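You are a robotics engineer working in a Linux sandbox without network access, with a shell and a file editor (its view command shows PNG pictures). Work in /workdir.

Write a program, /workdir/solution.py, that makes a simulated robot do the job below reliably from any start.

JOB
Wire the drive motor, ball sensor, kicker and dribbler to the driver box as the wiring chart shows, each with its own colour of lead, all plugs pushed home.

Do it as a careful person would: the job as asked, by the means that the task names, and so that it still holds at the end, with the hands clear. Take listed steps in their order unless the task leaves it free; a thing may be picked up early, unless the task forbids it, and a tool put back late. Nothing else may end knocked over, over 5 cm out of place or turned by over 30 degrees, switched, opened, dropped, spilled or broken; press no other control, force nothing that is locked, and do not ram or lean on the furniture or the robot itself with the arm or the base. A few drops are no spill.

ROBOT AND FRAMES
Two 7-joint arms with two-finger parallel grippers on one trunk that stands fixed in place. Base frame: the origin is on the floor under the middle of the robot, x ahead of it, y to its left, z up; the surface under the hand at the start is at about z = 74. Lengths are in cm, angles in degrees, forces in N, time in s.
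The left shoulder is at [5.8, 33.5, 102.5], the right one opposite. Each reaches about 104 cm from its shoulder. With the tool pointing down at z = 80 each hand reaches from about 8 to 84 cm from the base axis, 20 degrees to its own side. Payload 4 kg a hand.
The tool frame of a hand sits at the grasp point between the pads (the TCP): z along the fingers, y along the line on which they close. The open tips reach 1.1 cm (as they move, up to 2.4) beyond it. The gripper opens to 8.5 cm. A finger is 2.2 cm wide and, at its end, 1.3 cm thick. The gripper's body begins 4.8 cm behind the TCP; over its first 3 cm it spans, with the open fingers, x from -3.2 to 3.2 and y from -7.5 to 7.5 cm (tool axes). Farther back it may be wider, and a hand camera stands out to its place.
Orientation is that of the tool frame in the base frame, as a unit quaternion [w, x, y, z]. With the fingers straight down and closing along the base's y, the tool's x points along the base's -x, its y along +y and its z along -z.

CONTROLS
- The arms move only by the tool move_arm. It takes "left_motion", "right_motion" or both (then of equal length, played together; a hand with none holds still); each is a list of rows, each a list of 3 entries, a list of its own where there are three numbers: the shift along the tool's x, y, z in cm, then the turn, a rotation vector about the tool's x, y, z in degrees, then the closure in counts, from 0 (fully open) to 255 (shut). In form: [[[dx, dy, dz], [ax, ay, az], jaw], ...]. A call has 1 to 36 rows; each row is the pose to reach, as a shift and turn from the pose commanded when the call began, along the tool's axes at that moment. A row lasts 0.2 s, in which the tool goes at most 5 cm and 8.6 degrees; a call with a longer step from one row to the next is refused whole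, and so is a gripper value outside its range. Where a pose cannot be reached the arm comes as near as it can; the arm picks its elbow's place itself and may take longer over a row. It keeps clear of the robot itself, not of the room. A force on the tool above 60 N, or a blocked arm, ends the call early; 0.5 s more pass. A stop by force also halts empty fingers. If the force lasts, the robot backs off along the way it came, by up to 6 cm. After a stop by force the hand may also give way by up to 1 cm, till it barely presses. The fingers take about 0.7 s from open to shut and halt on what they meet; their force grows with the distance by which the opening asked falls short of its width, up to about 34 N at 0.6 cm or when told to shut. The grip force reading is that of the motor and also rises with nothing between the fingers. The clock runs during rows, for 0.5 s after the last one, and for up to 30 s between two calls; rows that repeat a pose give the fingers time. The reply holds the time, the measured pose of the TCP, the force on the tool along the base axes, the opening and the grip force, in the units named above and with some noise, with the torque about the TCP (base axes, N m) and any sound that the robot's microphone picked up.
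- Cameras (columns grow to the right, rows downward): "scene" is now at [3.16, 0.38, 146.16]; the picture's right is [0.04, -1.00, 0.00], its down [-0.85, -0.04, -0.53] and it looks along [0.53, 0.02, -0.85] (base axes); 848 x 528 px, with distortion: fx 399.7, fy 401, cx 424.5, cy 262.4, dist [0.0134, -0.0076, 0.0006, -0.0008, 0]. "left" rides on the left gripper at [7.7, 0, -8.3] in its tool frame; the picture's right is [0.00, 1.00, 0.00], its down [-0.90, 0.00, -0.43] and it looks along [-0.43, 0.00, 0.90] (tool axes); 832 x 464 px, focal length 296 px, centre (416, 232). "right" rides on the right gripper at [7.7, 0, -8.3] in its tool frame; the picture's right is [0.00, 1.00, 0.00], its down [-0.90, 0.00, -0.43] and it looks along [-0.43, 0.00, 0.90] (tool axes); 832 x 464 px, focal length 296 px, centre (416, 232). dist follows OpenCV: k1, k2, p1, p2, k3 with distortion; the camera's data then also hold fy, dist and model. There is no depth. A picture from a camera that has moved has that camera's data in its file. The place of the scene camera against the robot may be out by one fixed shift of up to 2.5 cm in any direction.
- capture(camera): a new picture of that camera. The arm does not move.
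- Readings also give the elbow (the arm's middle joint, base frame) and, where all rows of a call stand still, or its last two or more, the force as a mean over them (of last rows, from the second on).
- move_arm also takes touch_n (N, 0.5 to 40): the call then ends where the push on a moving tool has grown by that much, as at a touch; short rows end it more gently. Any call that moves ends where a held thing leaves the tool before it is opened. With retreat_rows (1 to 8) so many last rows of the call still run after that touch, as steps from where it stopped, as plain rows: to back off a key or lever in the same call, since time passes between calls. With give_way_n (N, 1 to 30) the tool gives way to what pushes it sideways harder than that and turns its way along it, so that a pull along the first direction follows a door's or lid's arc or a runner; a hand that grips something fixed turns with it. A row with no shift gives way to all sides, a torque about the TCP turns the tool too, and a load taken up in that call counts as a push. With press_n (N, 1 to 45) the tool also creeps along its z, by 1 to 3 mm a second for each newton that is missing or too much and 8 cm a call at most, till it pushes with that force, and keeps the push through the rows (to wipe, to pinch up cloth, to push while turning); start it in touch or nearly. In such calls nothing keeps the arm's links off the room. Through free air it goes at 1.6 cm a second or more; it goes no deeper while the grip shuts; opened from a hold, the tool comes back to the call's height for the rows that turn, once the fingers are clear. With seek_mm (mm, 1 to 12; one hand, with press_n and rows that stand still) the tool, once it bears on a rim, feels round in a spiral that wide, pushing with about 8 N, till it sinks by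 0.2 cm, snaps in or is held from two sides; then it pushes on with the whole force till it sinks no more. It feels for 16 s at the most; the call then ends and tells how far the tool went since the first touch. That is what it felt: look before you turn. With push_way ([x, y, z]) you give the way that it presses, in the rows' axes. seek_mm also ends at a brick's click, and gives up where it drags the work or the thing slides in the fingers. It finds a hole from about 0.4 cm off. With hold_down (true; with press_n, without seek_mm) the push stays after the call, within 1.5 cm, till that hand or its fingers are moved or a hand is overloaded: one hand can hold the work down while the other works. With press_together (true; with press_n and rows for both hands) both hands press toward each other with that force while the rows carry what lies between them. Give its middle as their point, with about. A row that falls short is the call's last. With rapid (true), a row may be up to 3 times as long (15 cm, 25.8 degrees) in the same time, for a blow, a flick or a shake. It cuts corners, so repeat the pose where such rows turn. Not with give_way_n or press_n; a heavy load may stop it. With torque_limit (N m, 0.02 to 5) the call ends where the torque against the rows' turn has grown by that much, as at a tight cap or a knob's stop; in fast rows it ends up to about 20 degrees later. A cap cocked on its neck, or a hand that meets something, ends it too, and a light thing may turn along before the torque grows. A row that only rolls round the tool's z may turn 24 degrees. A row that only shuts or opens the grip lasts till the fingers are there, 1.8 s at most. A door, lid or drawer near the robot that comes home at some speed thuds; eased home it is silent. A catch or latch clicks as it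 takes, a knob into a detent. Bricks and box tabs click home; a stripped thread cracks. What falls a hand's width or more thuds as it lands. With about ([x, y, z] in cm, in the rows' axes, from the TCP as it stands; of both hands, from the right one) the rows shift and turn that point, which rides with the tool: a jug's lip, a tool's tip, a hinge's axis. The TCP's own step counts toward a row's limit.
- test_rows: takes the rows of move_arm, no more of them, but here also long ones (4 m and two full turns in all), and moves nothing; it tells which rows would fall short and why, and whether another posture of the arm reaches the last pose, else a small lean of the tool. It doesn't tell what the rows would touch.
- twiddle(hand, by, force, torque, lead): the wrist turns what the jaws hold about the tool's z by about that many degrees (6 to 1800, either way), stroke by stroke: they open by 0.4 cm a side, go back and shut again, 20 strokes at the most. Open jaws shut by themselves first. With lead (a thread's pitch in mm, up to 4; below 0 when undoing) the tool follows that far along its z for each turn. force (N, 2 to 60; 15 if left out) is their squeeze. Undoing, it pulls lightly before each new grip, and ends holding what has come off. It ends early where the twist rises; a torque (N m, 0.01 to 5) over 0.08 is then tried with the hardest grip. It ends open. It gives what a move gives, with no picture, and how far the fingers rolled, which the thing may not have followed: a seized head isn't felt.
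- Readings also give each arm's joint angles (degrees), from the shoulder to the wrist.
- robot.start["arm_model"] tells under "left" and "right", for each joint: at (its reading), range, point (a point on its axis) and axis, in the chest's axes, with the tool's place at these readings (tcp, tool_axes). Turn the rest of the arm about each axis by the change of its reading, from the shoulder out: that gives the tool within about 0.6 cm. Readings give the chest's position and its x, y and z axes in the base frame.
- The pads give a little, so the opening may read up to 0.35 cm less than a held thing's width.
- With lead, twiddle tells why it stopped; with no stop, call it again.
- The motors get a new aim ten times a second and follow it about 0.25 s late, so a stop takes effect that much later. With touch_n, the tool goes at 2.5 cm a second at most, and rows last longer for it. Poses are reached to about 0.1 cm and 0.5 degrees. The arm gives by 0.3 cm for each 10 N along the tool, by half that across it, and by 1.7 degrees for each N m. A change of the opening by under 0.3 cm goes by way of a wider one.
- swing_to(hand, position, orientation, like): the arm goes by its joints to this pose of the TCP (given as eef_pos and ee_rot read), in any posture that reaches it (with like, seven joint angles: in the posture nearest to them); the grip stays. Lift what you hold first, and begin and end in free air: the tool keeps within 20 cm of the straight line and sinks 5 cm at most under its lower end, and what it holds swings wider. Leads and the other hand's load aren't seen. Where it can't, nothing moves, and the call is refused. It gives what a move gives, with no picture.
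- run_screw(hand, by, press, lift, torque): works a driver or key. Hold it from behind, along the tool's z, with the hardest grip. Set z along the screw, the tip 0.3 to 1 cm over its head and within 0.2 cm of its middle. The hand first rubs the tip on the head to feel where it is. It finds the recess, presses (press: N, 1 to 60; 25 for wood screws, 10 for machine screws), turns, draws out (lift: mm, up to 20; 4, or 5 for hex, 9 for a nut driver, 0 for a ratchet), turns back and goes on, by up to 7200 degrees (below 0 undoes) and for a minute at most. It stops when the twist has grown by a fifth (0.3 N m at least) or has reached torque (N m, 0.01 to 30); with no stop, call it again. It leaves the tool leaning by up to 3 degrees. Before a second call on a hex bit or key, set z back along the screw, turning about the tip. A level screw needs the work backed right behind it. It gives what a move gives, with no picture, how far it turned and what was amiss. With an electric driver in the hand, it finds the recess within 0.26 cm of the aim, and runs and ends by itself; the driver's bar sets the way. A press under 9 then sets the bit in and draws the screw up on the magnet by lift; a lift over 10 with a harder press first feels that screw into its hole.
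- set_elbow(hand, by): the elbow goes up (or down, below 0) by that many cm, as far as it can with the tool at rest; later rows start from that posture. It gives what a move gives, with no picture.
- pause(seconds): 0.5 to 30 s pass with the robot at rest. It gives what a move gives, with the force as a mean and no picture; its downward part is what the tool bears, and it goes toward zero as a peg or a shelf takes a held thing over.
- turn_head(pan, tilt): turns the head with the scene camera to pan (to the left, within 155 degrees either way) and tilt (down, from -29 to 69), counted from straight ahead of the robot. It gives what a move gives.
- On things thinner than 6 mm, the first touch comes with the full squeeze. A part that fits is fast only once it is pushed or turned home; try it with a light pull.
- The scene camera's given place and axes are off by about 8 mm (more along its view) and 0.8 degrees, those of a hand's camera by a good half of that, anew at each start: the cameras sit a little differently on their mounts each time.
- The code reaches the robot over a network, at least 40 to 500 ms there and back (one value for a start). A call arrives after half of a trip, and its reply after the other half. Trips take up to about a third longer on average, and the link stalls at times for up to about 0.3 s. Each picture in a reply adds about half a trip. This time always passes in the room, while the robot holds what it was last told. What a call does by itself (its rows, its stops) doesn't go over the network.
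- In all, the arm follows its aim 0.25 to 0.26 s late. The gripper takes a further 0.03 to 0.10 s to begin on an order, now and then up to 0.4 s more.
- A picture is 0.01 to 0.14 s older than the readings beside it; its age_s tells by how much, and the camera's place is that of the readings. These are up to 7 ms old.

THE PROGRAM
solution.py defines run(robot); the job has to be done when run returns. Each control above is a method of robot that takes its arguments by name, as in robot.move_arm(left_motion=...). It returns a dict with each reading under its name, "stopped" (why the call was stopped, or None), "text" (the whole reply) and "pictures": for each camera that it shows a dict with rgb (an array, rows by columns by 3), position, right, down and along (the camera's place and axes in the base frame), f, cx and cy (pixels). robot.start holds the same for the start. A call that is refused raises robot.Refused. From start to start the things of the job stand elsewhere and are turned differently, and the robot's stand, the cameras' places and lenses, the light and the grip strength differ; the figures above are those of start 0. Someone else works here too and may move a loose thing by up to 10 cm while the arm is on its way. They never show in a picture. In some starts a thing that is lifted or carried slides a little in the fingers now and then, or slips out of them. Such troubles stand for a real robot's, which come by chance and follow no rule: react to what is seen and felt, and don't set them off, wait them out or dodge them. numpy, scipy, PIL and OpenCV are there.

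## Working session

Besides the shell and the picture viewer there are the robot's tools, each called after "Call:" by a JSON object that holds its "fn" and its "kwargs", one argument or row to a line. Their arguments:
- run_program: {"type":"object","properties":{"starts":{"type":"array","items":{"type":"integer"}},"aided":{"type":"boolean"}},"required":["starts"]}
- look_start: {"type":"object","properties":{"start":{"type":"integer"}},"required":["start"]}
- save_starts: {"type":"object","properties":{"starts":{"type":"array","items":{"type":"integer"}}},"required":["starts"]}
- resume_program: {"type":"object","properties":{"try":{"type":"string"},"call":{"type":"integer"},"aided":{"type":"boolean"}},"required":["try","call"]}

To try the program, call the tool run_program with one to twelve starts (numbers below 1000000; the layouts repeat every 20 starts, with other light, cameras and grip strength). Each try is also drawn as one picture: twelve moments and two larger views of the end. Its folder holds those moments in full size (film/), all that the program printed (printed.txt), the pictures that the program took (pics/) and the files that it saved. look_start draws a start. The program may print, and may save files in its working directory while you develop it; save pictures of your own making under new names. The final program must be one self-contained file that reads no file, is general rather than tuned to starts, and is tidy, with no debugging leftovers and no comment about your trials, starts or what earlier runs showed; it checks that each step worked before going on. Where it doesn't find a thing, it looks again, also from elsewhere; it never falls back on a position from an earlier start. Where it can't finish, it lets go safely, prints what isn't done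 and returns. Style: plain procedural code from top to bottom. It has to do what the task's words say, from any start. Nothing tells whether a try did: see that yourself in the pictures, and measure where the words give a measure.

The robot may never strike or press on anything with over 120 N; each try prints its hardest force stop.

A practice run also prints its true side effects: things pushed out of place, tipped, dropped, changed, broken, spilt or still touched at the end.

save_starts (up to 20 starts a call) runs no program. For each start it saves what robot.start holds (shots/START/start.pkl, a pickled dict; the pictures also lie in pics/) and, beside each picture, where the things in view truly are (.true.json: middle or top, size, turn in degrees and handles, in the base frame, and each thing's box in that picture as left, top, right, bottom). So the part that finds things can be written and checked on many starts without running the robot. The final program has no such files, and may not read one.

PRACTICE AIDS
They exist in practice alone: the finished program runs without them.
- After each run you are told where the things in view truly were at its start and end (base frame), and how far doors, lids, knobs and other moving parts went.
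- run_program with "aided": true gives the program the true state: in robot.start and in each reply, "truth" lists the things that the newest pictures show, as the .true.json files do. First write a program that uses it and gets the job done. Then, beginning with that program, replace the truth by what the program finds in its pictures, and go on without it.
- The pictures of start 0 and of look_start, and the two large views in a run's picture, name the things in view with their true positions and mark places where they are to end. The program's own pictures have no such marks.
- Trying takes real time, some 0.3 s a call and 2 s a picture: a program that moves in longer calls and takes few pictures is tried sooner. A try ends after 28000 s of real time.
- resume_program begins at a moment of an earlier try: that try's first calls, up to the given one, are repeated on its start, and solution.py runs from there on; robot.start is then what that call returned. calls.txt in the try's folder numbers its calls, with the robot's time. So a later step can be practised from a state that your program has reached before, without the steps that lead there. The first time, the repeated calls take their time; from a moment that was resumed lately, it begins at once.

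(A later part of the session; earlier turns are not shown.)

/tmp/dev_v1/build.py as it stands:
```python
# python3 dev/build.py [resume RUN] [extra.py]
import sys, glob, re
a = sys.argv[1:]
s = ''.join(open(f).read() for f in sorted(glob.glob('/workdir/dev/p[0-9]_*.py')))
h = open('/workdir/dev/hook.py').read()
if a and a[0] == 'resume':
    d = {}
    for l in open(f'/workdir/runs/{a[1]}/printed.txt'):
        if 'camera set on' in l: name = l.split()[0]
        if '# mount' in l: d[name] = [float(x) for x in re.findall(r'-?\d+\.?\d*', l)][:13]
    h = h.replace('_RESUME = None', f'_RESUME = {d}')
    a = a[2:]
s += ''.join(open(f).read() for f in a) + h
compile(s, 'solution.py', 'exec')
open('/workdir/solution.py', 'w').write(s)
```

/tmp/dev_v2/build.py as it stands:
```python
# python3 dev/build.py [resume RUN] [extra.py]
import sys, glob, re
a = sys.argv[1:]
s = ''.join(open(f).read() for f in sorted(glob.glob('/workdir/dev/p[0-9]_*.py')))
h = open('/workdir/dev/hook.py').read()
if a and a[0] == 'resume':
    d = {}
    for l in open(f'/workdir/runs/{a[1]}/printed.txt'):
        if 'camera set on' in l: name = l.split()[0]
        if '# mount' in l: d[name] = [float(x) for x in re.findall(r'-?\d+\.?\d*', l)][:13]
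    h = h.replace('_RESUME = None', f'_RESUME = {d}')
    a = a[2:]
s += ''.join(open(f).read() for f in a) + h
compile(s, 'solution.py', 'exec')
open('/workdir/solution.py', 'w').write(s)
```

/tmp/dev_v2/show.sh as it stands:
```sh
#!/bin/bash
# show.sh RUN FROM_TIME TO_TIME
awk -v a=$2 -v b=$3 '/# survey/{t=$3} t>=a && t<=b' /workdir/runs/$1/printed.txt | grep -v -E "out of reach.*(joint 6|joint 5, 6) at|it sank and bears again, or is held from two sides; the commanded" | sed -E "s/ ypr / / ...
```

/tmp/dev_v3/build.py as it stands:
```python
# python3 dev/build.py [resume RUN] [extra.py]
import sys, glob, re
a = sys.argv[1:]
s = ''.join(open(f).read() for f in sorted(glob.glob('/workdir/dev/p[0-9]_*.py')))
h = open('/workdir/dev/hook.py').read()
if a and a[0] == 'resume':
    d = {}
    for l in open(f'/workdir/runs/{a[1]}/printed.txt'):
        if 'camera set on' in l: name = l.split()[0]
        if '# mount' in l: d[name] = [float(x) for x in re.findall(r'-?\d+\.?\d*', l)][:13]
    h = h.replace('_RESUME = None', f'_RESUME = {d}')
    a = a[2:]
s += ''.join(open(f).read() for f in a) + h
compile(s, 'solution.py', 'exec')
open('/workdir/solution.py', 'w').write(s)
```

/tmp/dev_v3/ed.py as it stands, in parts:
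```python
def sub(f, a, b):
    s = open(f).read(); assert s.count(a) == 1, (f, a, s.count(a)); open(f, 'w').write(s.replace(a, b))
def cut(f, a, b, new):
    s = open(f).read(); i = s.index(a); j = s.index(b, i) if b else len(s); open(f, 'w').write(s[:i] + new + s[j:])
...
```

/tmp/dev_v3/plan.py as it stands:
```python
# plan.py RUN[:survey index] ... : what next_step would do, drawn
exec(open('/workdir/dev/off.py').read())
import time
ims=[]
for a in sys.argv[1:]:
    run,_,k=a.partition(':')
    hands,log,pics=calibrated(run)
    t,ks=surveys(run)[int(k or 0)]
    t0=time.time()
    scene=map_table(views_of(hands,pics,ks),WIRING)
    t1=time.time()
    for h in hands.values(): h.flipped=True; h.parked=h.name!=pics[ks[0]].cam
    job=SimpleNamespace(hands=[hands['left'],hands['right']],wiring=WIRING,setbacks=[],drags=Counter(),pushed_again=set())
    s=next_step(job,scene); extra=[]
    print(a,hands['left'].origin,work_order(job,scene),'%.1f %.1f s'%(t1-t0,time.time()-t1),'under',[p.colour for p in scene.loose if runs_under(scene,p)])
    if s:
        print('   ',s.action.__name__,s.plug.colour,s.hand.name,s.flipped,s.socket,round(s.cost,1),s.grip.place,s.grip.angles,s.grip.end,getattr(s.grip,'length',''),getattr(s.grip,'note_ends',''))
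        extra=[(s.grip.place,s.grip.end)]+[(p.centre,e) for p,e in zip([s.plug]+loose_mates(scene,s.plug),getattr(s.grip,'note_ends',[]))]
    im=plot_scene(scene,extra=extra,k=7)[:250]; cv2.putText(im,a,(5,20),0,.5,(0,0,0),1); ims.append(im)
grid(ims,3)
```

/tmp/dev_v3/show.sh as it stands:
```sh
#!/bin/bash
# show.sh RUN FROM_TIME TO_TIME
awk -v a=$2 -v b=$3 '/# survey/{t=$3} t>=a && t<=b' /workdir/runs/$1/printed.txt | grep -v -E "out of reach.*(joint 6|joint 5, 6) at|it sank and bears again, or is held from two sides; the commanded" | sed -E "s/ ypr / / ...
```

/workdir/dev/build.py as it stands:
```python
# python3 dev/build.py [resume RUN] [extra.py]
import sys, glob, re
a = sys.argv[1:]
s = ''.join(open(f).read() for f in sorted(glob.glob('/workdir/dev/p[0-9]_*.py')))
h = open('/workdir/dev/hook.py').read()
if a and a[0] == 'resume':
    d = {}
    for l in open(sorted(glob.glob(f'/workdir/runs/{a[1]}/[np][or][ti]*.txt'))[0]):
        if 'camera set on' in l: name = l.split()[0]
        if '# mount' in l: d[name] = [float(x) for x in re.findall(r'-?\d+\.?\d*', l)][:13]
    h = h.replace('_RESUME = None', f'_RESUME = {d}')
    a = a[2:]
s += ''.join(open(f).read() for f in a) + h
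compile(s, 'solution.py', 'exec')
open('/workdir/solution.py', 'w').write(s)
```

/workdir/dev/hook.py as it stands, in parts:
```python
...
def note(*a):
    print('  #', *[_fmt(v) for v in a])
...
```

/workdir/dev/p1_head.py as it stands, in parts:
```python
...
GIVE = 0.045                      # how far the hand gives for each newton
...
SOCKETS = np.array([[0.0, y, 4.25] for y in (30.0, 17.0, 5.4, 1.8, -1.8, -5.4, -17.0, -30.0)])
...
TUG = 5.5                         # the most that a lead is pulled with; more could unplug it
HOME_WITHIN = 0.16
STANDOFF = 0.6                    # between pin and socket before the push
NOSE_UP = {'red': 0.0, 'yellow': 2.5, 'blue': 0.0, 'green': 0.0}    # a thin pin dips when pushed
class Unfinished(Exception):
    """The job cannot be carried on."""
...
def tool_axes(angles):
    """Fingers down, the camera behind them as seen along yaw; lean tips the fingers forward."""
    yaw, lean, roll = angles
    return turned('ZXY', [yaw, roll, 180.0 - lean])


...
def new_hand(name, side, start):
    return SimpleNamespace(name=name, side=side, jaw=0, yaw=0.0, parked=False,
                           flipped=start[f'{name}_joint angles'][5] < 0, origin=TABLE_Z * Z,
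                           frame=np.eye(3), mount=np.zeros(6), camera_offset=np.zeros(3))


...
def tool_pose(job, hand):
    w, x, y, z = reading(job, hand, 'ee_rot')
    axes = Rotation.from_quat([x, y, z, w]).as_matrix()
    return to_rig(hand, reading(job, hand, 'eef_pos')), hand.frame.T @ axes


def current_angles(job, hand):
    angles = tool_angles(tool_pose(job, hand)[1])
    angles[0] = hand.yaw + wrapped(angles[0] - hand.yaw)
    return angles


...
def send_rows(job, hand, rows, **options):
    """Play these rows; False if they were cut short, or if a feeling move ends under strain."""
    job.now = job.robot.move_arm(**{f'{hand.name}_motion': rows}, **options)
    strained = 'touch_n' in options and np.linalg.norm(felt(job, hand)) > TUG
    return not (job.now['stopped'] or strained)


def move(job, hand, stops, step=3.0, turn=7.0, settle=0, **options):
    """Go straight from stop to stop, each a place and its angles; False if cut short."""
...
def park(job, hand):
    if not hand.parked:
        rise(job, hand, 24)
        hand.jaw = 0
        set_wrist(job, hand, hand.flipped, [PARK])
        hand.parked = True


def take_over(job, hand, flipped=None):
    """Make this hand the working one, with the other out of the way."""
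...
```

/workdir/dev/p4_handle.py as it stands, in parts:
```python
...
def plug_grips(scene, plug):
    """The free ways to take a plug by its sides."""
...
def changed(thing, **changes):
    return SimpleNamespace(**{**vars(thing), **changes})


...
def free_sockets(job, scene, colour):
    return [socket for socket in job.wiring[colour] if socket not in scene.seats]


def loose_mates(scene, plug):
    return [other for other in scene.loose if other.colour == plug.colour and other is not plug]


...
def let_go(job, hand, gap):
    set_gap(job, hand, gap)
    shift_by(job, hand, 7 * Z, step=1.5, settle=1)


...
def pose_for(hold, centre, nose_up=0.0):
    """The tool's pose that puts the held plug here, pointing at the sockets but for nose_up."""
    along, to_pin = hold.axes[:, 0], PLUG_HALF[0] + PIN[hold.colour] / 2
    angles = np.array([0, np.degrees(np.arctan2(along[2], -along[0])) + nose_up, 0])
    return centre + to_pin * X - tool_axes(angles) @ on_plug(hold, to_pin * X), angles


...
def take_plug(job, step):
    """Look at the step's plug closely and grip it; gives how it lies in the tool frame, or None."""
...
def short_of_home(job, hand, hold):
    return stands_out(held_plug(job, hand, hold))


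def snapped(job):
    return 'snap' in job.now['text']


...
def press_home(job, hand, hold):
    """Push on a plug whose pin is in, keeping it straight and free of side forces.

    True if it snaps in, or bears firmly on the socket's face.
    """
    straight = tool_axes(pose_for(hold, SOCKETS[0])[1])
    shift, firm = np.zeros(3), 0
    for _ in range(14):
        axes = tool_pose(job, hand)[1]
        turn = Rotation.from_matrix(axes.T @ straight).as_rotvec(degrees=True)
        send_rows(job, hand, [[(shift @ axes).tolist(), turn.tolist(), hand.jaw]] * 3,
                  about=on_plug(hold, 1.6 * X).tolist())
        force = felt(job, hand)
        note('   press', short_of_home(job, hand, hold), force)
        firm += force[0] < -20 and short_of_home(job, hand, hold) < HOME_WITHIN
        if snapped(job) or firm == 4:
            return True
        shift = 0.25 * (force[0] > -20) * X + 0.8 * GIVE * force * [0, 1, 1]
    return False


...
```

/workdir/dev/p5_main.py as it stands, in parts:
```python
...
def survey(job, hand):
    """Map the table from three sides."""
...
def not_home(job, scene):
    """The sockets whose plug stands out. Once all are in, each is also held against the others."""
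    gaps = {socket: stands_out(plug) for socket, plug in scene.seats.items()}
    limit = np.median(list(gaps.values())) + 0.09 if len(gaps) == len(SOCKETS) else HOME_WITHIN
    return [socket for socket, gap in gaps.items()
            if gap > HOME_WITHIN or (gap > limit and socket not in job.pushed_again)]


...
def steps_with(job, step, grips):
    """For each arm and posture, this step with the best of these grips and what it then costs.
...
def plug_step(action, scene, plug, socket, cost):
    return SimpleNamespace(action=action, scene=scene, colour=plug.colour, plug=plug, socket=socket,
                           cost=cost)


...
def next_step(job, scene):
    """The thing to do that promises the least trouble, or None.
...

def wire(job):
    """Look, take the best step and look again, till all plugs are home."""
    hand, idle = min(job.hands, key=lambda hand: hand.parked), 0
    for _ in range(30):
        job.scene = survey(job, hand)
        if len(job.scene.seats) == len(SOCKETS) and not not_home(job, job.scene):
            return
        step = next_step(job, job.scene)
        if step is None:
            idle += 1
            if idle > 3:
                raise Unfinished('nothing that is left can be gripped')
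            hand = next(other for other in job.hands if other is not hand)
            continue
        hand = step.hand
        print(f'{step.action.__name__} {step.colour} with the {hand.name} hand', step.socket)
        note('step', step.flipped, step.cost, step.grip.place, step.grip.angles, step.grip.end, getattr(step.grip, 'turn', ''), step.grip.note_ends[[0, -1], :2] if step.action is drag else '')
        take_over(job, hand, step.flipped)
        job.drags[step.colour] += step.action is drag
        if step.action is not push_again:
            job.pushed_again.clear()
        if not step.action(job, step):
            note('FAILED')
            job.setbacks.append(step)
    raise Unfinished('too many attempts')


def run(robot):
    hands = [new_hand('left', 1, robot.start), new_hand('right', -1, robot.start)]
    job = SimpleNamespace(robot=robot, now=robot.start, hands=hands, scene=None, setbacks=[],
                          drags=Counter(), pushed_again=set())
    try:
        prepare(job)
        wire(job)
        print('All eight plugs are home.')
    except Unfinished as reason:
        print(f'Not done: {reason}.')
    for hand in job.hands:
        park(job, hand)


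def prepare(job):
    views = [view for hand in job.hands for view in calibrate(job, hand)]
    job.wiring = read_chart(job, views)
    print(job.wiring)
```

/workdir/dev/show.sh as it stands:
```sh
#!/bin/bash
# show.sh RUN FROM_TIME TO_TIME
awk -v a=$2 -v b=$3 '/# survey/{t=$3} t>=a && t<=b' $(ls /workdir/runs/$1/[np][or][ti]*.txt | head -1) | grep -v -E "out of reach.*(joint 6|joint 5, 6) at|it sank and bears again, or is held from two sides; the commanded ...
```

```bash
cd /workdir && cat dev/plan.py && python3 dev/plan.py 018_start22@45 018_start22@49 018_start22@53 018_start22@57 018_start22@61 2>&1 | tail -30; dev/show.sh 018_start22 600 900 | grep -v "^      "
```

```text
# plan.py RUN[@first picture of a survey] ... : what next_step would do, drawn
exec(open('/workdir/dev/off.py').read())
import time
ims=[]; last=None
for a in sys.argv[1:]:
    run,_,k=a.partition('@')
    if run!=last: hands,log,pics=calibrated(run); last=run
    ks=[int(k)+i for i in range(3)] if k else surveys(run)[0][1]
    t0=time.time()
    scene=map_table(views_of(hands,pics,ks),WIRING)
    t1=time.time()
    for h in hands.values(): h.flipped=True; h.parked=h.name!=pics[ks[0]].cam
    job=SimpleNamespace(hands=[hands['left'],hands['right']],wiring=WIRING,setbacks=[],drags=Counter(),pushed_again=set())
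    s=next_step(job,scene); extra=[]
    print(a,hands['left'].origin,'%.1f %.1f s'%(t1-t0,time.time()-t1))
    if s:
        print('   ',s.action.__name__,s.colour,s.hand.name,s.flipped,s.socket,round(s.cost,1),s.grip.place,s.grip.angles,s.grip.end,getattr(s.grip,'link',''),getattr(s.grip,'turn',''))
        extra=[(s.grip.place,s.grip.end)]
    k=5.4
    im=cv2.copyMakeBorder(plot_scene(scene,extra=extra,k=k,paths=False)[:int(36*k)],0,50,0,0,cv2.BORDER_CONSTANT,value=(255,255,255))
    top=lambda p:(int((56-p[1])*k),int((2-p[0])*k))
    cv2.line(im,top((-32,59)),top((-32,-59)),(150,150,150))
    for l in scene.leads.values(): cv2.polylines(im,[np.array([top(q) for q in l.chain])],False,(90,90,90),1,cv2.LINE_AA)
    if s and s.action is drag: cv2.polylines(im,[np.array([top(q) for q in s.grip.note_ends])],False,(255,0,255),2,cv2.LINE_AA)
    cv2.putText(im,a,(5,im.shape[0]-5),0,.5,(0,0,0),1); cv2.rectangle(im,(0,0),im.shape[1::-1],(0,0,0)); ims.append(im)
grid(ims,3)
  # order ['blue', 'red', 'green'] [('blue', 'red')]
018_start22@45 [48.96  5.   74.06] 4.6 2.3 s
    drag blue left True None 18.8 [-15.61   2.93   2.37] [-120.36    0.      0.  ] [-8.68  6.93  2.37] 13 0.0
  # order ['blue', 'red', 'green'] []
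018_start22@49 [48.96  5.   74.06] 3.3 2.9 s
    drag blue left True None 19.2 [-13.59   2.74   2.37] [-134.25    0.      0.  ] [-8.39  5.74  2.37] 12 12.0
  # order ['blue', 'red', 'green'] []
018_start22@53 [48.96  5.   74.06] 4.0 3.9 s
    drag blue left True None 19.9 [-12.77   2.68   2.37] [-138.07    0.      0.  ] [-9.31  4.68  2.37] 12 8.0
  # order ['blue', 'red', 'green'] []
018_start22@57 [48.96  5.   74.06] 4.8 3.7 s
    drag blue left True None 20.4 [-5.46 12.9   2.37] [-113.2    0.     0. ] [-8.46 18.09  2.37] 17 12.0
  # order ['blue', 'red', 'green'] []
018_start22@61 [48.96  5.   74.06] 4.2 0.4 s
    plug_in blue left True 2 14.1 [-6.37 13.68  2.86] [-22.15  -6.93   0.  ] [-1.6   5.4   6.25]  
  # survey 634.5 {1: -0.03, 5: -0.01, 6: -0.02} 
  # order ['blue', 'red', 'green'] []
drag blue with the left hand None
  # step True 23.16 [-13.59, 2.74, 2.37] [-134.05, 0.0, 0.0] [-8.39, 5.74, 2.37] 12.0 [[-1.38, -17.04], [-5.75, 23.2]]
(p52 c283)   # cable grip [-13.91, 2.46, 2.37] [-136.62, 0.0, 0.0] 0.89 12
  # stopped 286 stopped in row 10 (left hand): the force on the tool changed by as much as was asked; the commanded pose now l
  # down [0.01, -0.01, -0.02] [0.6, -0.9, 0.9]
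  # first 0.54 0.1 [-0.3, -0.5, 0.8]
  # gap 0.38 [0.4, -0.3, 0.4]
  # dragged True [-8.69, 5.35, 5.19] 0.38 [-0.4, 0.7, -0.5]
(p53 c298) (p54 c300) (p55 c302)   # survey 695.5 {1: -0.04, 5: -0.02, 6: -0.01} 
  # order ['blue', 'red', 'green'] []
drag blue with the left hand None
  # step True 25.92 [-12.77, 2.68, 2.37] [-138.07, 0.0, 0.0] [-9.31, 4.68, 2.37] 8.0 [[-1.39, -17.03], [-3.65, 22.33]]
(p56 c308)   # cable grip [-12.66, 2.81, 2.37] [-137.39, 0.0, 0.0] 1.28 12
  # stopped 312 stopped in row 10 (left hand): the force on the tool changed by as much as was asked; the commanded pose now l
  # down [0.02, 0.04, 0.01] [0.0, 0.8, 0.6]
  # first 0.6 0.1 [-0.2, -0.6, -1.2]
  # gap 0.32 [-0.1, -0.4, 0.4]
  # dragged True [-9.2, 4.78, 4.49] 0.32 [0.8, 0.8, -0.7]
(p57 c324) (p58 c326) (p59 c328)   # survey 757.9 {1: -0.02, 5: -0.02, 6: -0.01} 
  # order ['blue', 'red', 'green'] []
drag blue with the left hand None
  # step True 28.38 [-5.46, 12.9, 2.37] [-113.25, 0.0, 0.0] [-8.46, 18.09, 2.37] 12.0 [[-1.39, -17.03], [-6.72, 24.58]]
(p60 c334)   # cable grip [-5.52, 12.86, 2.37] [-112.73, 0.0, 0.0] 1.06 17
  # down [0.11, 0.03, 0.0] [-0.7, 1.1, 0.0]
  # first 0.52 0.2 [1.1, 0.2, -0.2]
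  # gap 0.35 [-0.1, -0.3, 1.1]
  # dragged True [-8.58, 18.03, 7.56] 0.35 [0.8, -0.7, -0.7]
(p61 c349) (p62 c351) (p63 c353)   # survey 820.1 {1: -0.03, 5: -0.04, 6: -0.01} 
  # order ['blue', 'red', 'green'] []
plug_in blue with the left hand 2
  # step True 14.13 [-6.37, 13.68, 2.86] [-22.15, -6.93, 0.0] [-1.6, 5.4, 6.25]  
(p64 c357)   # close blue [-6.41, 13.67, 1.02] [-21.2, 12.0, 1.5] q 1.00 blue [-6.42, 13.66, 1.02] ypr [-21.1, 12.0, 1.0] q 1.00
  # grip {[-6.36, 13.64, 2.93], [-21.07, -7.98, 0.0], 2.0, 0.14, 1.63
  # down [-0.1, -0.09, 0.17] [0.0, 0.8, 2.4]
  # first 1.62 0.6 [0.2, 1.4, 1.5]
  # gap 1.46 [0.1, 1.5, 3.3]
(p65 c368)   # hold [-0.27, -0.0, 2.12] -0.47 0.89 was [-0.25, 0.0, 2.05] 4.49
  # stopped 370 stopped in row 5 (left hand): the force on the tool changed by as much as was asked; the commanded pose now li
  # 371 heard: snap
  # pushed 0.14 [-0.9, -0.8, 0.3]
(p66 c377)   # seat 2 blue [-1.35, 5.4, 4.25] [-0.6, 0.0, 0.8] q 1.00
(p67 c380) (p68 c382) (p69 c384)   # survey 884.4 {1: -0.0, 2: -0.04, 5: -0.01, 6: -0.01} 
  # order ['red', 'green'] []
drag red with the left hand None
  # step True 21.2 [-23.55, 5.0, 2.37] [-127.89, 0.0, 0.0] [-24.59, 8.86, 2.37] 8.0 [[-26.83, 3.91], [-25.4, -1.96]]
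(p70 c389)   # cable grip [-23.55, 5.0, 2.37] [-127.7, 0.0, 0.0] 0.68 2
  # down [-0.1, 0.09, 0.01] [0.1, 0.4, -0.3]
  # first 0.54 0.0 [0.0, 0.1, -0.3]
  # gap 0.32 [0.3, 0.6, -0.1]
  # dragged True [-24.69, 8.79, 4.4] 0.32 [-0.4, 0.5, -0.7]
(p71 c406) (p72 c408) (p73 c410) 
```

View /workdir/v/a.png

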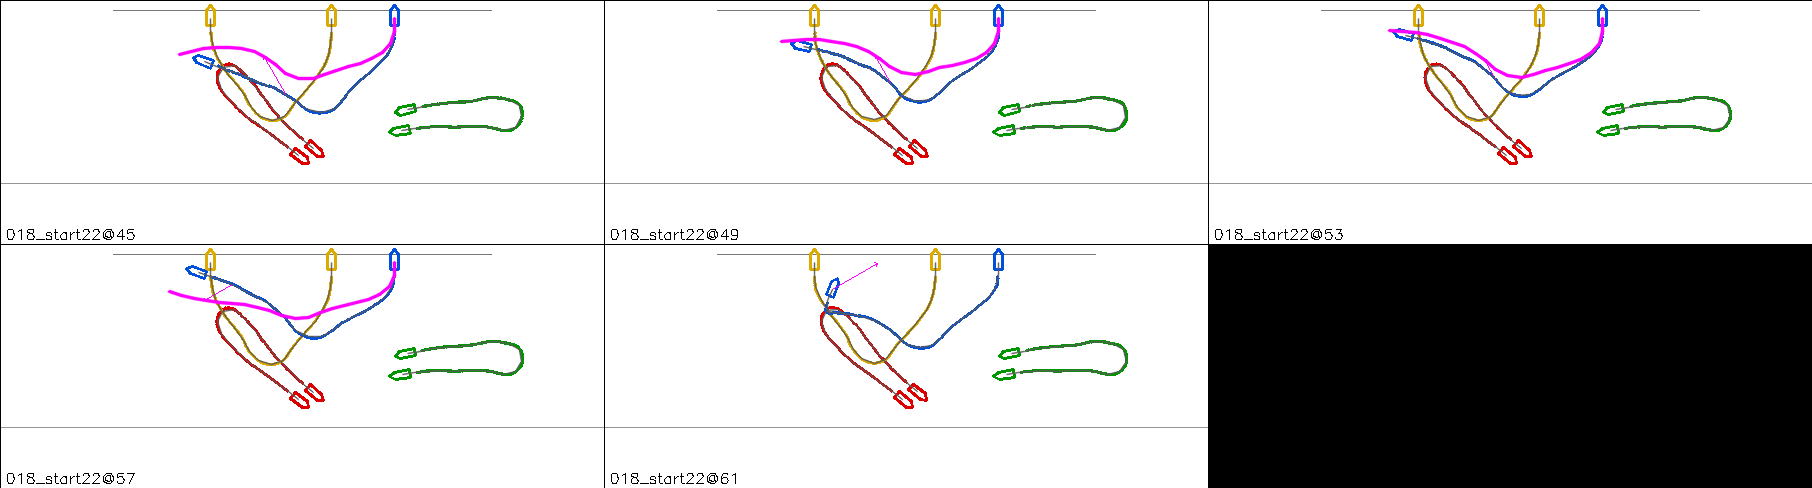

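```bash
cd /workdir && python3 dev/plan.py 018_start24@{23,27,31,35,39,43} 018_start33@{41,45,49,53} 018_start34@{43,47,51,55} 018_start31@{45,49,53,57} 2>&1 | grep -v "order" | cut -c1-150
```

```text
018_start24@23 [49.02 -4.97 74.03] 5.1 3.3 s
    drag yellow right True None 4.3 [ -4.39 -32.7    2.55] [ 10.85 -12.     0.  ] [-21.71 -42.7    2.55] 10 0.0
018_start24@27 [49.02 -4.97 74.03] 5.1 7.0 s
    drag yellow right True None 3.9 [ -8.31 -42.97   2.37] [-89.31   0.     0.  ] [ -7.28 -46.84   2.37] 12 8.0
018_start24@31 [49.02 -4.97 74.03] 4.9 4.7 s
    drag yellow right True None 3.9 [ -8.29 -42.57   2.37] [-92.24   0.     0.  ] [ -7.26 -46.43   2.37] 12 8.0
018_start24@35 [49.02 -4.97 74.03] 3.7 3.1 s
    drag yellow right True None 4.3 [ -2.73 -39.5    2.37] [94.07  0.    0.  ] [-16.73 -15.26   2.37] 4 56.0
018_start24@39 [49.02 -4.97 74.03] 3.1 3.1 s
    drag yellow right True None 2.3 [ -4.01 -15.29   2.37] [-15.12   0.     0.  ] [-7.64 -1.77  2.37] 11 28.0
018_start24@43 [49.02 -4.97 74.03] 3.2 0.7 s
    plug_in blue left True 2 12.9 [-7.49  7.64  2.66] [-104.95   11.64    0.  ] [-1.6   5.4   6.25]  
018_start33@41 [49.    5.03 74.03] 2.9 1.7 s
    drag yellow right True None 25.7 [-19.92 -11.88   2.37] [31.72  0.    0.  ] [-24.16  -7.63   2.37] 12 12.0
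018_start33@45 [49.    5.03 74.03] 2.9 1.8 s
    drag yellow right True None 26.0 [-24.01  -5.68   2.37] [35.85  0.    0.  ] [-18.84  13.64   2.37] 12 40.0
018_start33@49 [49.    5.03 74.03] 2.8 3.2 s
    drag yellow right True None 19.3 [-14.31   4.93   2.37] [33.9  0.   0. ] [-20.31   4.93   2.37] 17 -12.0
018_start33@53 [49.    5.03 74.03] 3.6 0.3 s
    plug_in yellow left True 1 13.5 [-24.93   3.31   2.67] [-144.99   12.09    0.  ] [-1.6  17.    6.25]  
018_start34@43 [ 53.99 -10.    74.03] 3.4 5.0 s
    drag yellow right True None 19.5 [-14.9  -38.23   2.37] [8.96 0.   0.  ] [ -6.42 -46.72   2.37] 10 24.0
018_start34@47 [ 53.99 -10.    74.03] 2.9 6.0 s
    drag yellow right True None 19.8 [-10.2  -46.07   2.37] [-36.66   0.     0.  ] [ -8.13 -53.8    2.37] 12 0.0
018_start34@51 [ 53.99 -10.    74.03] 2.7 5.3 s
    drag yellow right True None 20.4 [-14.22 -42.78   2.37] [102.12   0.     0.  ] [-21.95 -44.85   2.37] 2 0.0
018_start34@55 [ 53.99 -10.    74.03] 3.0 5.6 s
    drag yellow right True None 20.2 [-15.52 -41.95   2.37] [-65.13   0.     0.  ] [ -8.59 -37.95   2.37] 17 0.0
018_start31@45 [64.04 -9.96 74.03] 2.9 1.7 s
    drag blue left True None 19.2 [-17.55  13.63   2.37] [-61.4   0.    0. ] [-14.96  23.29   2.37] 18 -20.0
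018_start31@49 [64.04 -9.96 74.03] 3.0 1.9 s
    drag blue left True None 17.9 [-16.    24.58   2.37] [57.89  0.    0.  ] [-13.17  27.41   2.37] 17 0.0
018_start31@53 [64.04 -9.96 74.03] 4.2 0.4 s
    plug_in blue right False 6 17.0 [-18.15  22.19   2.95] [-122.27    4.97    0.  ] [ -1.6  -17.     6.25]  
018_start31@57 [64.04 -9.96 74.03] 3.7 2.9 s
    drag blue right True None 18.6 [-15.21  26.25   2.37] [47.82  0.    0.  ] [-13.21  29.72   2.37] 17 0.0
```

View /workdir/v/a.png

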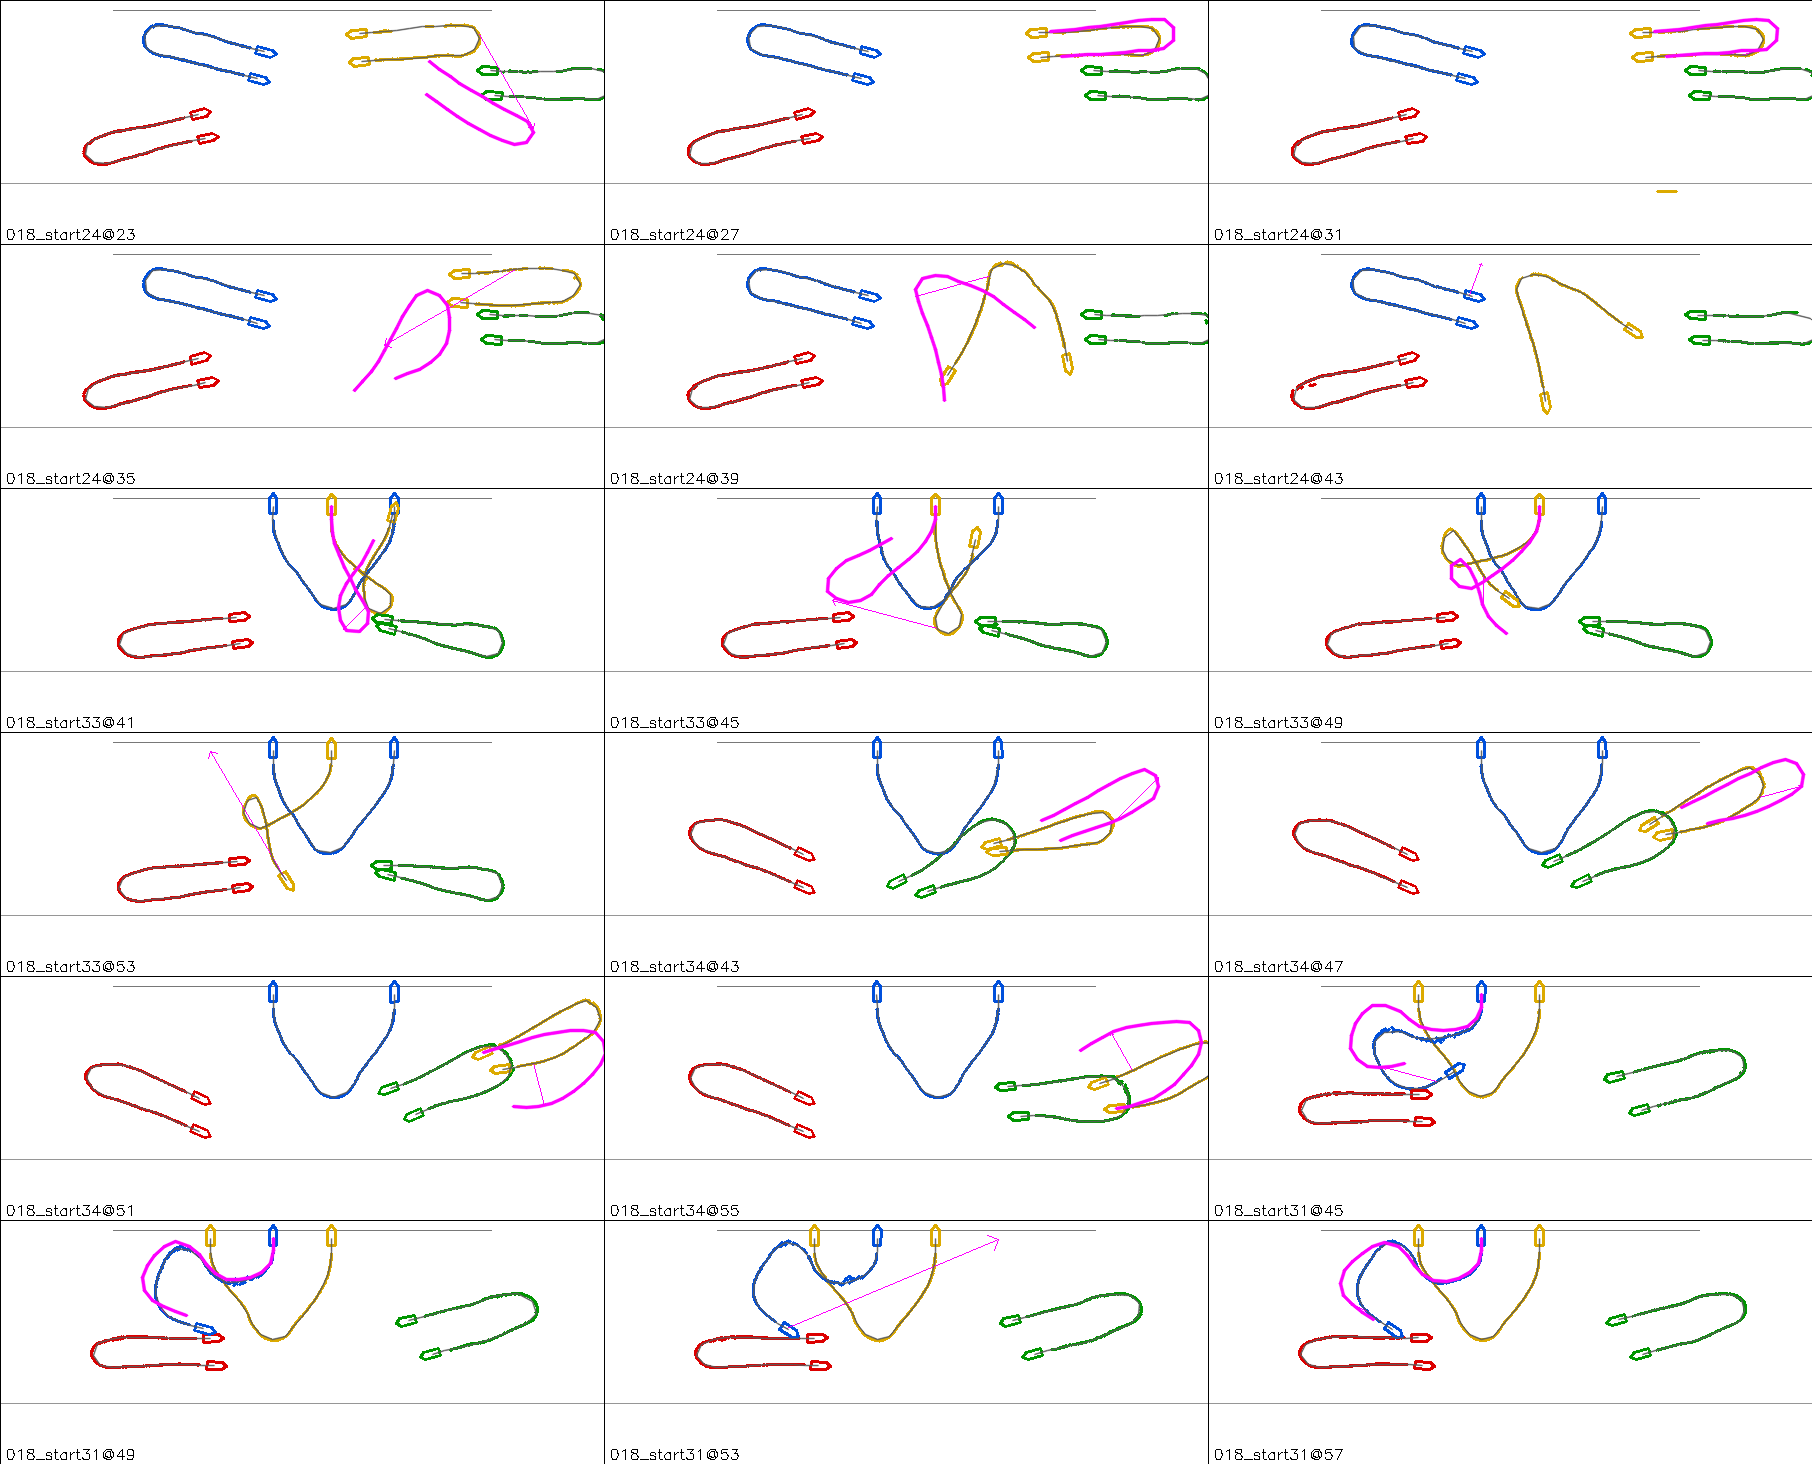

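```bash
cd /workdir && cp -r dev /tmp/dev_v4 && cat dev/ed.py && cat > /tmp/e1.py <<'EOF'
exec(open('/workdir/dev/ed.py').read())
sub(p1, '''    """Play these rows; False if they were cut short, or if a feeling move ends under strain."""
    job.now = job.robot.move_arm(**{f'{hand.name}_motion': rows}, **options)
''', '''    """Play these rows; False if they are not played out, or a feeling move ends under strain."""
    try:
        job.now = job.robot.move_arm(**{f'{hand.name}_motion': rows}, **options)
    except job.robot.Refused as reason:
        print(f'a move of the {hand.name} hand was refused: {reason}')
        return False
''')
sub(p4, '''    True if it snaps in, or bears firmly on the socket's face.
    """
    straight = tool_axes(pose_for(hold, SOCKETS[0])[1])
    shift, firm = np.zeros(3), 0
''', '''    True if it snaps in, or bears firmly on the socket's face.
    """
    straight = tool_axes(pose_for(hold, SOCKETS[0])[1])
    shift, firm, is_in = np.zeros(3), 0, False
''')
sub(p4, '''        firm += force[0] < -20 and short_of_home(job, hand, hold) < HOME_WITHIN
        if snapped(job) or firm == 4:
            return True
        shift = 0.25 * (force[0] > -20) * X + 0.8 * GIVE * force * [0, 1, 1]
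    return False
''', '''        is_in |= snapped(job)
        firm += is_in or (force[0] < -20 and short_of_home(job, hand, hold) < HOME_WITHIN)
        if firm == 4:
            return True
        shift = 0.25 * (force[0] > -20) * X + 0.8 * GIVE * force * [0, 1, 1]
    return is_in
''')
sub(p5, 'np.median(list(gaps.values())) + 0.09', 'np.median(list(gaps.values())) + 0.05')
cut(p5, 'def wire(job):', 'def prepare(job):', '''def wire(job):
    """Look, take the best step and look again, till all plugs are home."""
    hand, idle = min(job.hands, key=lambda hand: hand.parked), 0
    for steps_left in range(MOST_STEPS, -1, -1):
        job.scene = survey(job, hand)
        if len(job.scene.seats) == len(SOCKETS) and not not_home(job, job.scene):
            return
        if not steps_left:
            raise Unfinished('too many attempts')
        step = next_step(job, job.scene)
        idle = 0 if step else idle + 1
        if idle > 3:
            raise Unfinished('nothing that is left can be seen and gripped')
        if step is None:
            hand = next(other for other in job.hands if other is not hand)
            continue
        hand = step.hand
        print(f'{step.action.__name__} {step.colour} with the {hand.name} hand', step.socket)
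        note('step', step.flipped, step.cost, step.grip.place, step.grip.angles, step.grip.end, getattr(step.grip, 'turn', ''), step.grip.note_ends[[0, -1], :2] if step.action is drag else '')
        take_over(job, hand, step.flipped)
        job.drags[step.colour] += step.action is drag
        if step.action is not push_again:
            job.pushed_again.clear()
        if not step.action(job, step):
            note('FAILED')
            job.setbacks.append(step)


def report_undone(job):
    if job.scene is None:
        print('No lead is plugged in.')
        return
    for colour, sockets in job.wiring.items():
        for socket in sockets:
            if socket not in job.scene.seats:
                print(f'Socket {socket + 1} from the left lacks its {colour} plug.')
            elif socket in not_home(job, job.scene):
                print(f'The {colour} plug in socket {socket + 1} from the left is not fully home.')


def run(robot):
    hands = [new_hand('left', 1, robot.start), new_hand('right', -1, robot.start)]
    job = SimpleNamespace(robot=robot, now=robot.start, hands=hands, scene=None, setbacks=[],
                          drags=Counter(), pushed_again=set())
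    try:
        prepare(job)
        wire(job)
        print('All eight plugs are home.')
    except Unfinished as reason:
        print(f'Not done: {reason}.')
        report_undone(job)
    for hand in job.hands:
        park(job, hand)


''')
sub(p1, '''STANDOFF = 0.6 ''', '''MOST_STEPS = 40
STANDOFF = 0.6 ''')
EOF
python3 /tmp/e1.py && tail -30 dev/p5_main.py
```

```text
def sub(f, a, b):
    s = open(f).read(); assert s.count(a) == 1, (f, a, s.count(a)); open(f, 'w').write(s.replace(a, b))
def cut(f, a, b, new):
    s = open(f).read(); i = s.index(a); j = s.index(b, i) if b else len(s); open(f, 'w').write(s[:i] + new + s[j:])
p1, p2, p3, p4, p5 = ('/workdir/dev/' + n for n in ('p1_head.py', 'p2_see.py', 'p3_plugs.py', 'p4_handle.py', 'p5_main.py'))
    if job.scene is None:
        print('No lead is plugged in.')
        return
    for colour, sockets in job.wiring.items():
        for socket in sockets:
            if socket not in job.scene.seats:
                print(f'Socket {socket + 1} from the left lacks its {colour} plug.')
            elif socket in not_home(job, job.scene):
                print(f'The {colour} plug in socket {socket + 1} from the left is not fully home.')


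def run(robot):
    hands = [new_hand('left', 1, robot.start), new_hand('right', -1, robot.start)]
    job = SimpleNamespace(robot=robot, now=robot.start, hands=hands, scene=None, setbacks=[],
                          drags=Counter(), pushed_again=set())
    try:
        prepare(job)
        wire(job)
        print('All eight plugs are home.')
    except Unfinished as reason:
        print(f'Not done: {reason}.')
        report_undone(job)
    for hand in job.hands:
        park(job, hand)


def prepare(job):
    views = [view for hand in job.hands for view in calibrate(job, hand)]
    job.wiring = read_chart(job, views)
    print(job.wiring)
```

```bash
cd /workdir && cat > dev/sab.py <<'EOF'


# ---- development only: hang a plug over the front edge, then carry on
_wire = wire
def wire(job):
    hand = min(job.hands, key=lambda hand: hand.parked)
    seat_first = hand.origin[1] < -2
    for _ in range(12):
        scene = survey(job, hand)
        if len(scene.seats) % 2 or not seat_first:
            steps = []
            for plug in scene.loose:
                if seat_first and loose_mates(scene, plug): continue
                goal = np.array([-39.0, np.clip(plug.centre[1], -20, 20), 3.5])
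                if seat_first:
                    goal[1] = next(p.centre[1] for p in scene.seats.values() if p.colour == plug.colour) * 0.7
                grips = [changed(g, end=goal, end_angles=None, turn=0.0) for g in plug_grips(scene, plug)]
                steps += steps_with(job, plug_step(plug_in, scene, plug, free_sockets(job, scene, plug.colour)[0], plug.centre[0]), grips)
            if steps:
                step = min(steps, key=lambda s: s.cost); hand = step.hand
                take_over(job, hand, step.flipped)
                print('SABOTAGE', step.colour, step.grip.end)
                if take_plug(job, step) is not None:
                    a = current_angles(job, hand); p = tool_pose(job, hand)[0]
                    move(job, hand, [(p + 3 * Z, a), (step.grip.end + 3 * Z, a), (step.grip.end - 1 * Z, a)], touch_n=TUG)
                    let_go(job, hand, 4.0)
                    break
                job.setbacks.append(step)
                continue
        step = next_step(job, scene); hand = step.hand
        print(f'{step.action.__name__} {step.colour} with the {hand.name} hand', step.socket)
        take_over(job, hand, step.flipped)
        job.drags[step.colour] += step.action is drag
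        if not step.action(job, step):
            note('FAILED'); job.setbacks.append(step)
    _wire(job)
EOF
python3 dev/build.py dev/sab.py
```

```text
(no output)
```

Call:
{"fn": "run_program", "kwargs": {
  "starts": [21,25,28,30,38,36]
}}

```text
start 21: the program ran to its end; ended at 1292 s after 553 calls; force stops 0; side effects: none; picture: runs/019_start21/film.png
truly, at the start (base frame, cm): red lead middle [38.9, 20.9, 74.3]; red plug middle [42.1, 8.4, 74.7], turned 125.0 degrees; red plug middle [46.8, 10.6, 74.7], turned 72.0 degrees; yellow lead middle [41.2, -17.5, 74.3]; yellow plug middle [44.4, -4.3, 74.7], turned 3.0 degrees; yellow plug middle [48.7, -7.2, 74.7], turned -105.0 degrees; blue lead middle [61.0, 21.7, 74.3]; blue plug middle [57.1, 9.8, 74.7], turned 80.0 degrees; blue plug middle [62.1, 8.5, 74.7], turned 87.0 degrees; green lead middle [42.6, -31.0, 74.4]; green plug middle [39.6, -17.5, 74.7], turned -86.0 degrees; green plug middle [47.3, -19.2, 74.7], turned -96.0 degrees
truly, at the end (base frame, cm): red lead middle [52.2, 10.8, 76.5]; red plug middle [62.5, -3.2, 78.4], turned -23.0 degrees; red plug middle [62.5, 25.0, 78.4], turned -12.0 degrees; yellow lead middle [52.5, -0.9, 76.3]; yellow plug middle [62.8, 12.0, 78.3], turned 90.0 degrees; yellow plug middle [62.8, -10.4, 78.3], turned -57.0 degrees; blue lead middle [51.4, -9.3, 76.2]; blue plug middle [62.6, -22.0, 78.4], turned 22.0 degrees; blue plug middle [62.5, 0.4, 78.4], turned -25.0 degrees; green lead middle [52.4, -20.9, 76.5]; green plug middle [62.5, -6.8, 78.4], turned -139.0 degrees; green plug middle [62.5, -35.0, 78.4], turned 178.0 degrees
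All eight plugs are home.   # wall 1468 cpu 218

start 25: the program ran to its end; ended at 946 s after 434 calls; force stops 0; side effects: tr green lead a on the floor; picture: runs/019_start25/film.png
truly, at the start (base frame, cm): red lead middle [38.5, 28.2, 74.3]; red plug middle [32.4, 16.7, 74.7], turned 82.0 degrees; red plug middle [37.3, 15.2, 74.7], turned 30.0 degrees; yellow lead middle [49.3, -19.9, 74.3]; yellow plug middle [42.5, -8.6, 74.7], turned -78.0 degrees; yellow plug middle [47.4, -6.8, 74.7], turned -66.0 degrees; blue lead middle [53.5, 30.3, 74.3]; blue plug middle [46.0, 19.7, 74.7], turned 140.0 degrees; blue plug middle [50.8, 17.6, 74.7], turned 123.0 degrees; green lead middle [33.2, -12.8, 74.3]; green plug middle [33.8, 0.2, 74.7], turned 158.0 degrees; green plug middle [38.8, -1.1, 74.7], turned 91.0 degrees; wiring chart middle [79.0, 13.2, 87.3], turned -91.0 degrees
truly, at the end (base frame, cm): red lead middle [47.3, 20.9, 76.4]; red plug middle [57.6, 6.8, 78.4], turned -19.0 degrees; red plug middle [57.5, 35.0, 78.4], turned -7.0 degrees; yellow lead middle [46.3, 10.1, 75.9]; yellow plug middle [57.8, 22.0, 78.3], turned 3.0 degrees; yellow plug middle [57.8, -0.4, 78.3], turned 78.0 degrees; blue lead middle [46.3, -0.4, 76.2]; blue plug middle [57.5, -12.0, 78.4], turned -26.0 degrees; blue plug middle [57.5, 10.4, 78.4], turned -20.0 degrees; green lead middle [23.9, 0.4, 3.6]; green plug middle [41.9, 0.2, 0.7], turned 124.0 degrees; green plug middle [11.2, -13.5, 5.3], turned 134.0 degrees
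Socket 8 from the left lacks its green plug.   # wall 1462 cpu 159

start 28: the program ran to its end; ended at 1426 s after 576 calls; force stops 0; side effects: tr green lead a on the floor; tr green lead b on the floor; picture: runs/019_start28/film.png
truly, at the start (base frame, cm): red lead middle [25.0, 26.1, 74.2]; red plug middle [26.5, 13.2, 74.7], turned -73.0 degrees; red plug middle [31.4, 14.8, 74.7], turned -165.0 degrees; yellow lead middle [45.6, -30.8, 74.3]; yellow plug middle [42.4, -18.0, 74.7], turned -95.0 degrees; yellow plug middle [47.6, -17.7, 74.7], turned -83.0 degrees; blue lead middle [39.0, 9.8, 74.3]; blue plug middle [43.9, -2.4, 74.7], turned 138.0 degrees; blue plug middle [48.1, 0.7, 74.7], turned 127.0 degrees; green lead middle [25.9, -22.5, 74.2]; green plug middle [30.8, -10.5, 74.7], turned -29.0 degrees; green plug middle [35.1, -13.3, 74.7], turned -26.0 degrees; wiring chart middle [74.5, 2.8, 87.3], turned -92.0 degrees
truly, at the end (base frame, cm): red lead middle [42.3, 15.9, 76.3]; red plug middle [52.6, 1.8, 78.4], turned 4.0 degrees; red plug middle [52.5, 30.0, 78.3], turned 9.0 degrees; yellow lead middle [41.4, 4.6, 75.9]; yellow plug middle [52.8, 17.0, 78.3], turned -75.0 degrees; yellow plug middle [52.8, -5.4, 78.3], turned -41.0 degrees; blue lead middle [43.2, -4.2, 76.5]; blue plug middle [52.4, -16.9, 78.4], turned 47.0 degrees; blue plug middle [52.5, 5.3, 78.3], turned 42.0 degrees
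Socket 8 from the left lacks its green plug.   # wall 1496 cpu 215

start 30: the program ran to its end; ended at 1517 s after 734 calls; force stops 0; side effects: none; picture: runs/019_start30/film.png
truly, at the start (base frame, cm): red lead middle [35.1, 25.9, 74.3]; red plug middle [30.3, 13.8, 74.7], turned 88.0 degrees; red plug middle [35.4, 12.9, 74.7], turned 36.0 degrees; yellow lead middle [47.9, -15.9, 74.3]; yellow plug middle [47.5, -2.7, 74.7], turned -107.0 degrees; yellow plug middle [52.6, -3.6, 74.7], turned -95.0 degrees; blue lead middle [44.3, 17.0, 74.3]; blue plug middle [39.3, 5.0, 74.7], turned 152.0 degrees; blue plug middle [44.4, 4.0, 74.7], turned 136.0 degrees; green lead middle [32.6, -14.4, 74.3]; green plug middle [33.1, -1.4, 74.7], turned 158.0 degrees; green plug middle [38.2, -2.7, 74.7], turned 92.0 degrees; wiring chart middle [79.5, 1.4, 87.3], turned -90.0 degrees
truly, at the end (base frame, cm): red lead middle [42.3, 15.9, 76.4]; red plug middle [52.5, 1.8, 78.4], turned 28.0 degrees; red plug middle [52.5, 30.0, 78.4], turned 0.0 degrees; yellow lead middle [41.6, 4.1, 75.9]; yellow plug middle [52.7, 17.0, 78.3], turned 52.0 degrees; yellow plug middle [52.8, -5.4, 78.3], turned 109.0 degrees; blue lead middle [44.0, -5.0, 76.5]; blue plug middle [52.6, -17.0, 78.3], turned 93.0 degrees; blue plug middle [52.6, 5.4, 78.3], turned 145.0 degrees; green lead middle [49.8, -13.5, 76.1]; green plug middle [52.6, -30.0, 78.3], turned 72.0 degrees; green plug middle [52.5, -1.8, 78.4], turned 134.0 degrees
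All eight plugs are home.   # wall 1843 cpu 271

start 38: the program ran to its end; ended at 1455 s after 646 calls; force stops 0; side effects: none; picture: runs/019_start38/film.png
truly, at the start (base frame, cm): red lead middle [49.5, 19.6, 74.4]; red plug middle [40.7, 10.2, 74.7], turned 171.0 degrees; red plug middle [45.1, 7.2, 74.7], turned -119.0 degrees; yellow lead middle [55.9, -35.2, 74.3]; yellow plug middle [52.0, -22.6, 74.7], turned -92.0 degrees; yellow plug middle [57.2, -22.1, 74.7], turned -80.0 degrees; blue lead middle [49.9, 7.3, 74.3]; blue plug middle [44.6, -4.5, 74.7], turned 89.0 degrees; blue plug middle [49.6, -5.8, 74.7], turned 79.0 degrees; green lead middle [46.2, -35.2, 74.3]; green plug middle [40.1, -23.8, 74.7], turned -172.0 degrees; green plug middle [45.1, -22.3, 74.7], turned 122.0 degrees
truly, at the end (base frame, cm): red lead middle [52.3, 11.0, 76.3]; red plug middle [62.6, -3.2, 78.4], turned -17.0 degrees; red plug middle [62.6, 25.0, 78.3], turned 85.0 degrees; yellow lead middle [51.6, -0.4, 75.8]; yellow plug middle [62.8, 12.0, 78.3], turned -86.0 degrees; yellow plug middle [62.8, -10.4, 78.3], turned -46.0 degrees; blue lead middle [54.7, -10.5, 75.8]; blue plug middle [62.6, -22.0, 78.4], turned 29.0 degrees; blue plug middle [62.6, 0.4, 78.3], turned 164.0 degrees; green lead middle [52.3, -20.9, 76.4]; green plug middle [62.5, -6.8, 78.4], turned -143.0 degrees; green plug middle [62.6, -35.0, 78.3], turned 154.0 degrees
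All eight plugs are home.   # wall 1610 cpu 217

start 36: the program ran to its end; ended at 1844 s after 871 calls; force stops 0; side effects: none; picture: runs/019_start36/film.png
truly, at the start (base frame, cm): red lead middle [28.2, 23.8, 74.4]; red plug middle [22.5, 12.1, 74.7], turned 153.0 degrees; red plug middle [27.2, 11.0, 74.7], turned 156.0 degrees; yellow lead middle [45.3, -21.1, 74.3]; yellow plug middle [39.0, -10.9, 74.7], turned -79.0 degrees; yellow plug middle [43.0, -7.7, 74.7], turned 76.0 degrees; blue lead middle [32.8, 20.4, 74.4]; blue plug middle [34.6, 7.5, 74.7], turned -59.0 degrees; blue plug middle [39.4, 9.2, 74.7], turned 33.0 degrees; green lead middle [24.3, -23.5, 74.3]; green plug middle [24.9, -10.5, 74.7], turned 158.0 degrees; green plug middle [30.0, -11.8, 74.7], turned 91.0 degrees; wiring chart middle [72.4, 4.4, 87.3], turned -80.0 degrees
truly, at the end (base frame, cm): red lead middle [42.1, 14.4, 77.7]; red plug middle [47.6, 1.9, 78.3], turned 3.0 degrees; red plug middle [47.6, 29.9, 78.3], turned 95.0 degrees; yellow lead middle [40.5, 10.3, 76.8]; yellow plug middle [47.8, 17.0, 78.3], turned -67.0 degrees; yellow plug middle [47.8, -5.4, 78.3], turned -83.0 degrees; blue lead middle [39.4, -1.5, 76.9]; blue plug middle [47.5, -17.0, 78.3], turned -119.0 degrees; blue plug middle [47.5, 5.5, 78.3], turned 116.0 degrees; green lead middle [38.1, -17.7, 76.5]; green plug middle [47.6, -1.8, 78.3], turned -75.0 degrees; green plug middle [47.6, -30.0, 78.3], turned -90.0 degrees
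All eight plugs are home.   # wall 2277 cpu 346
```

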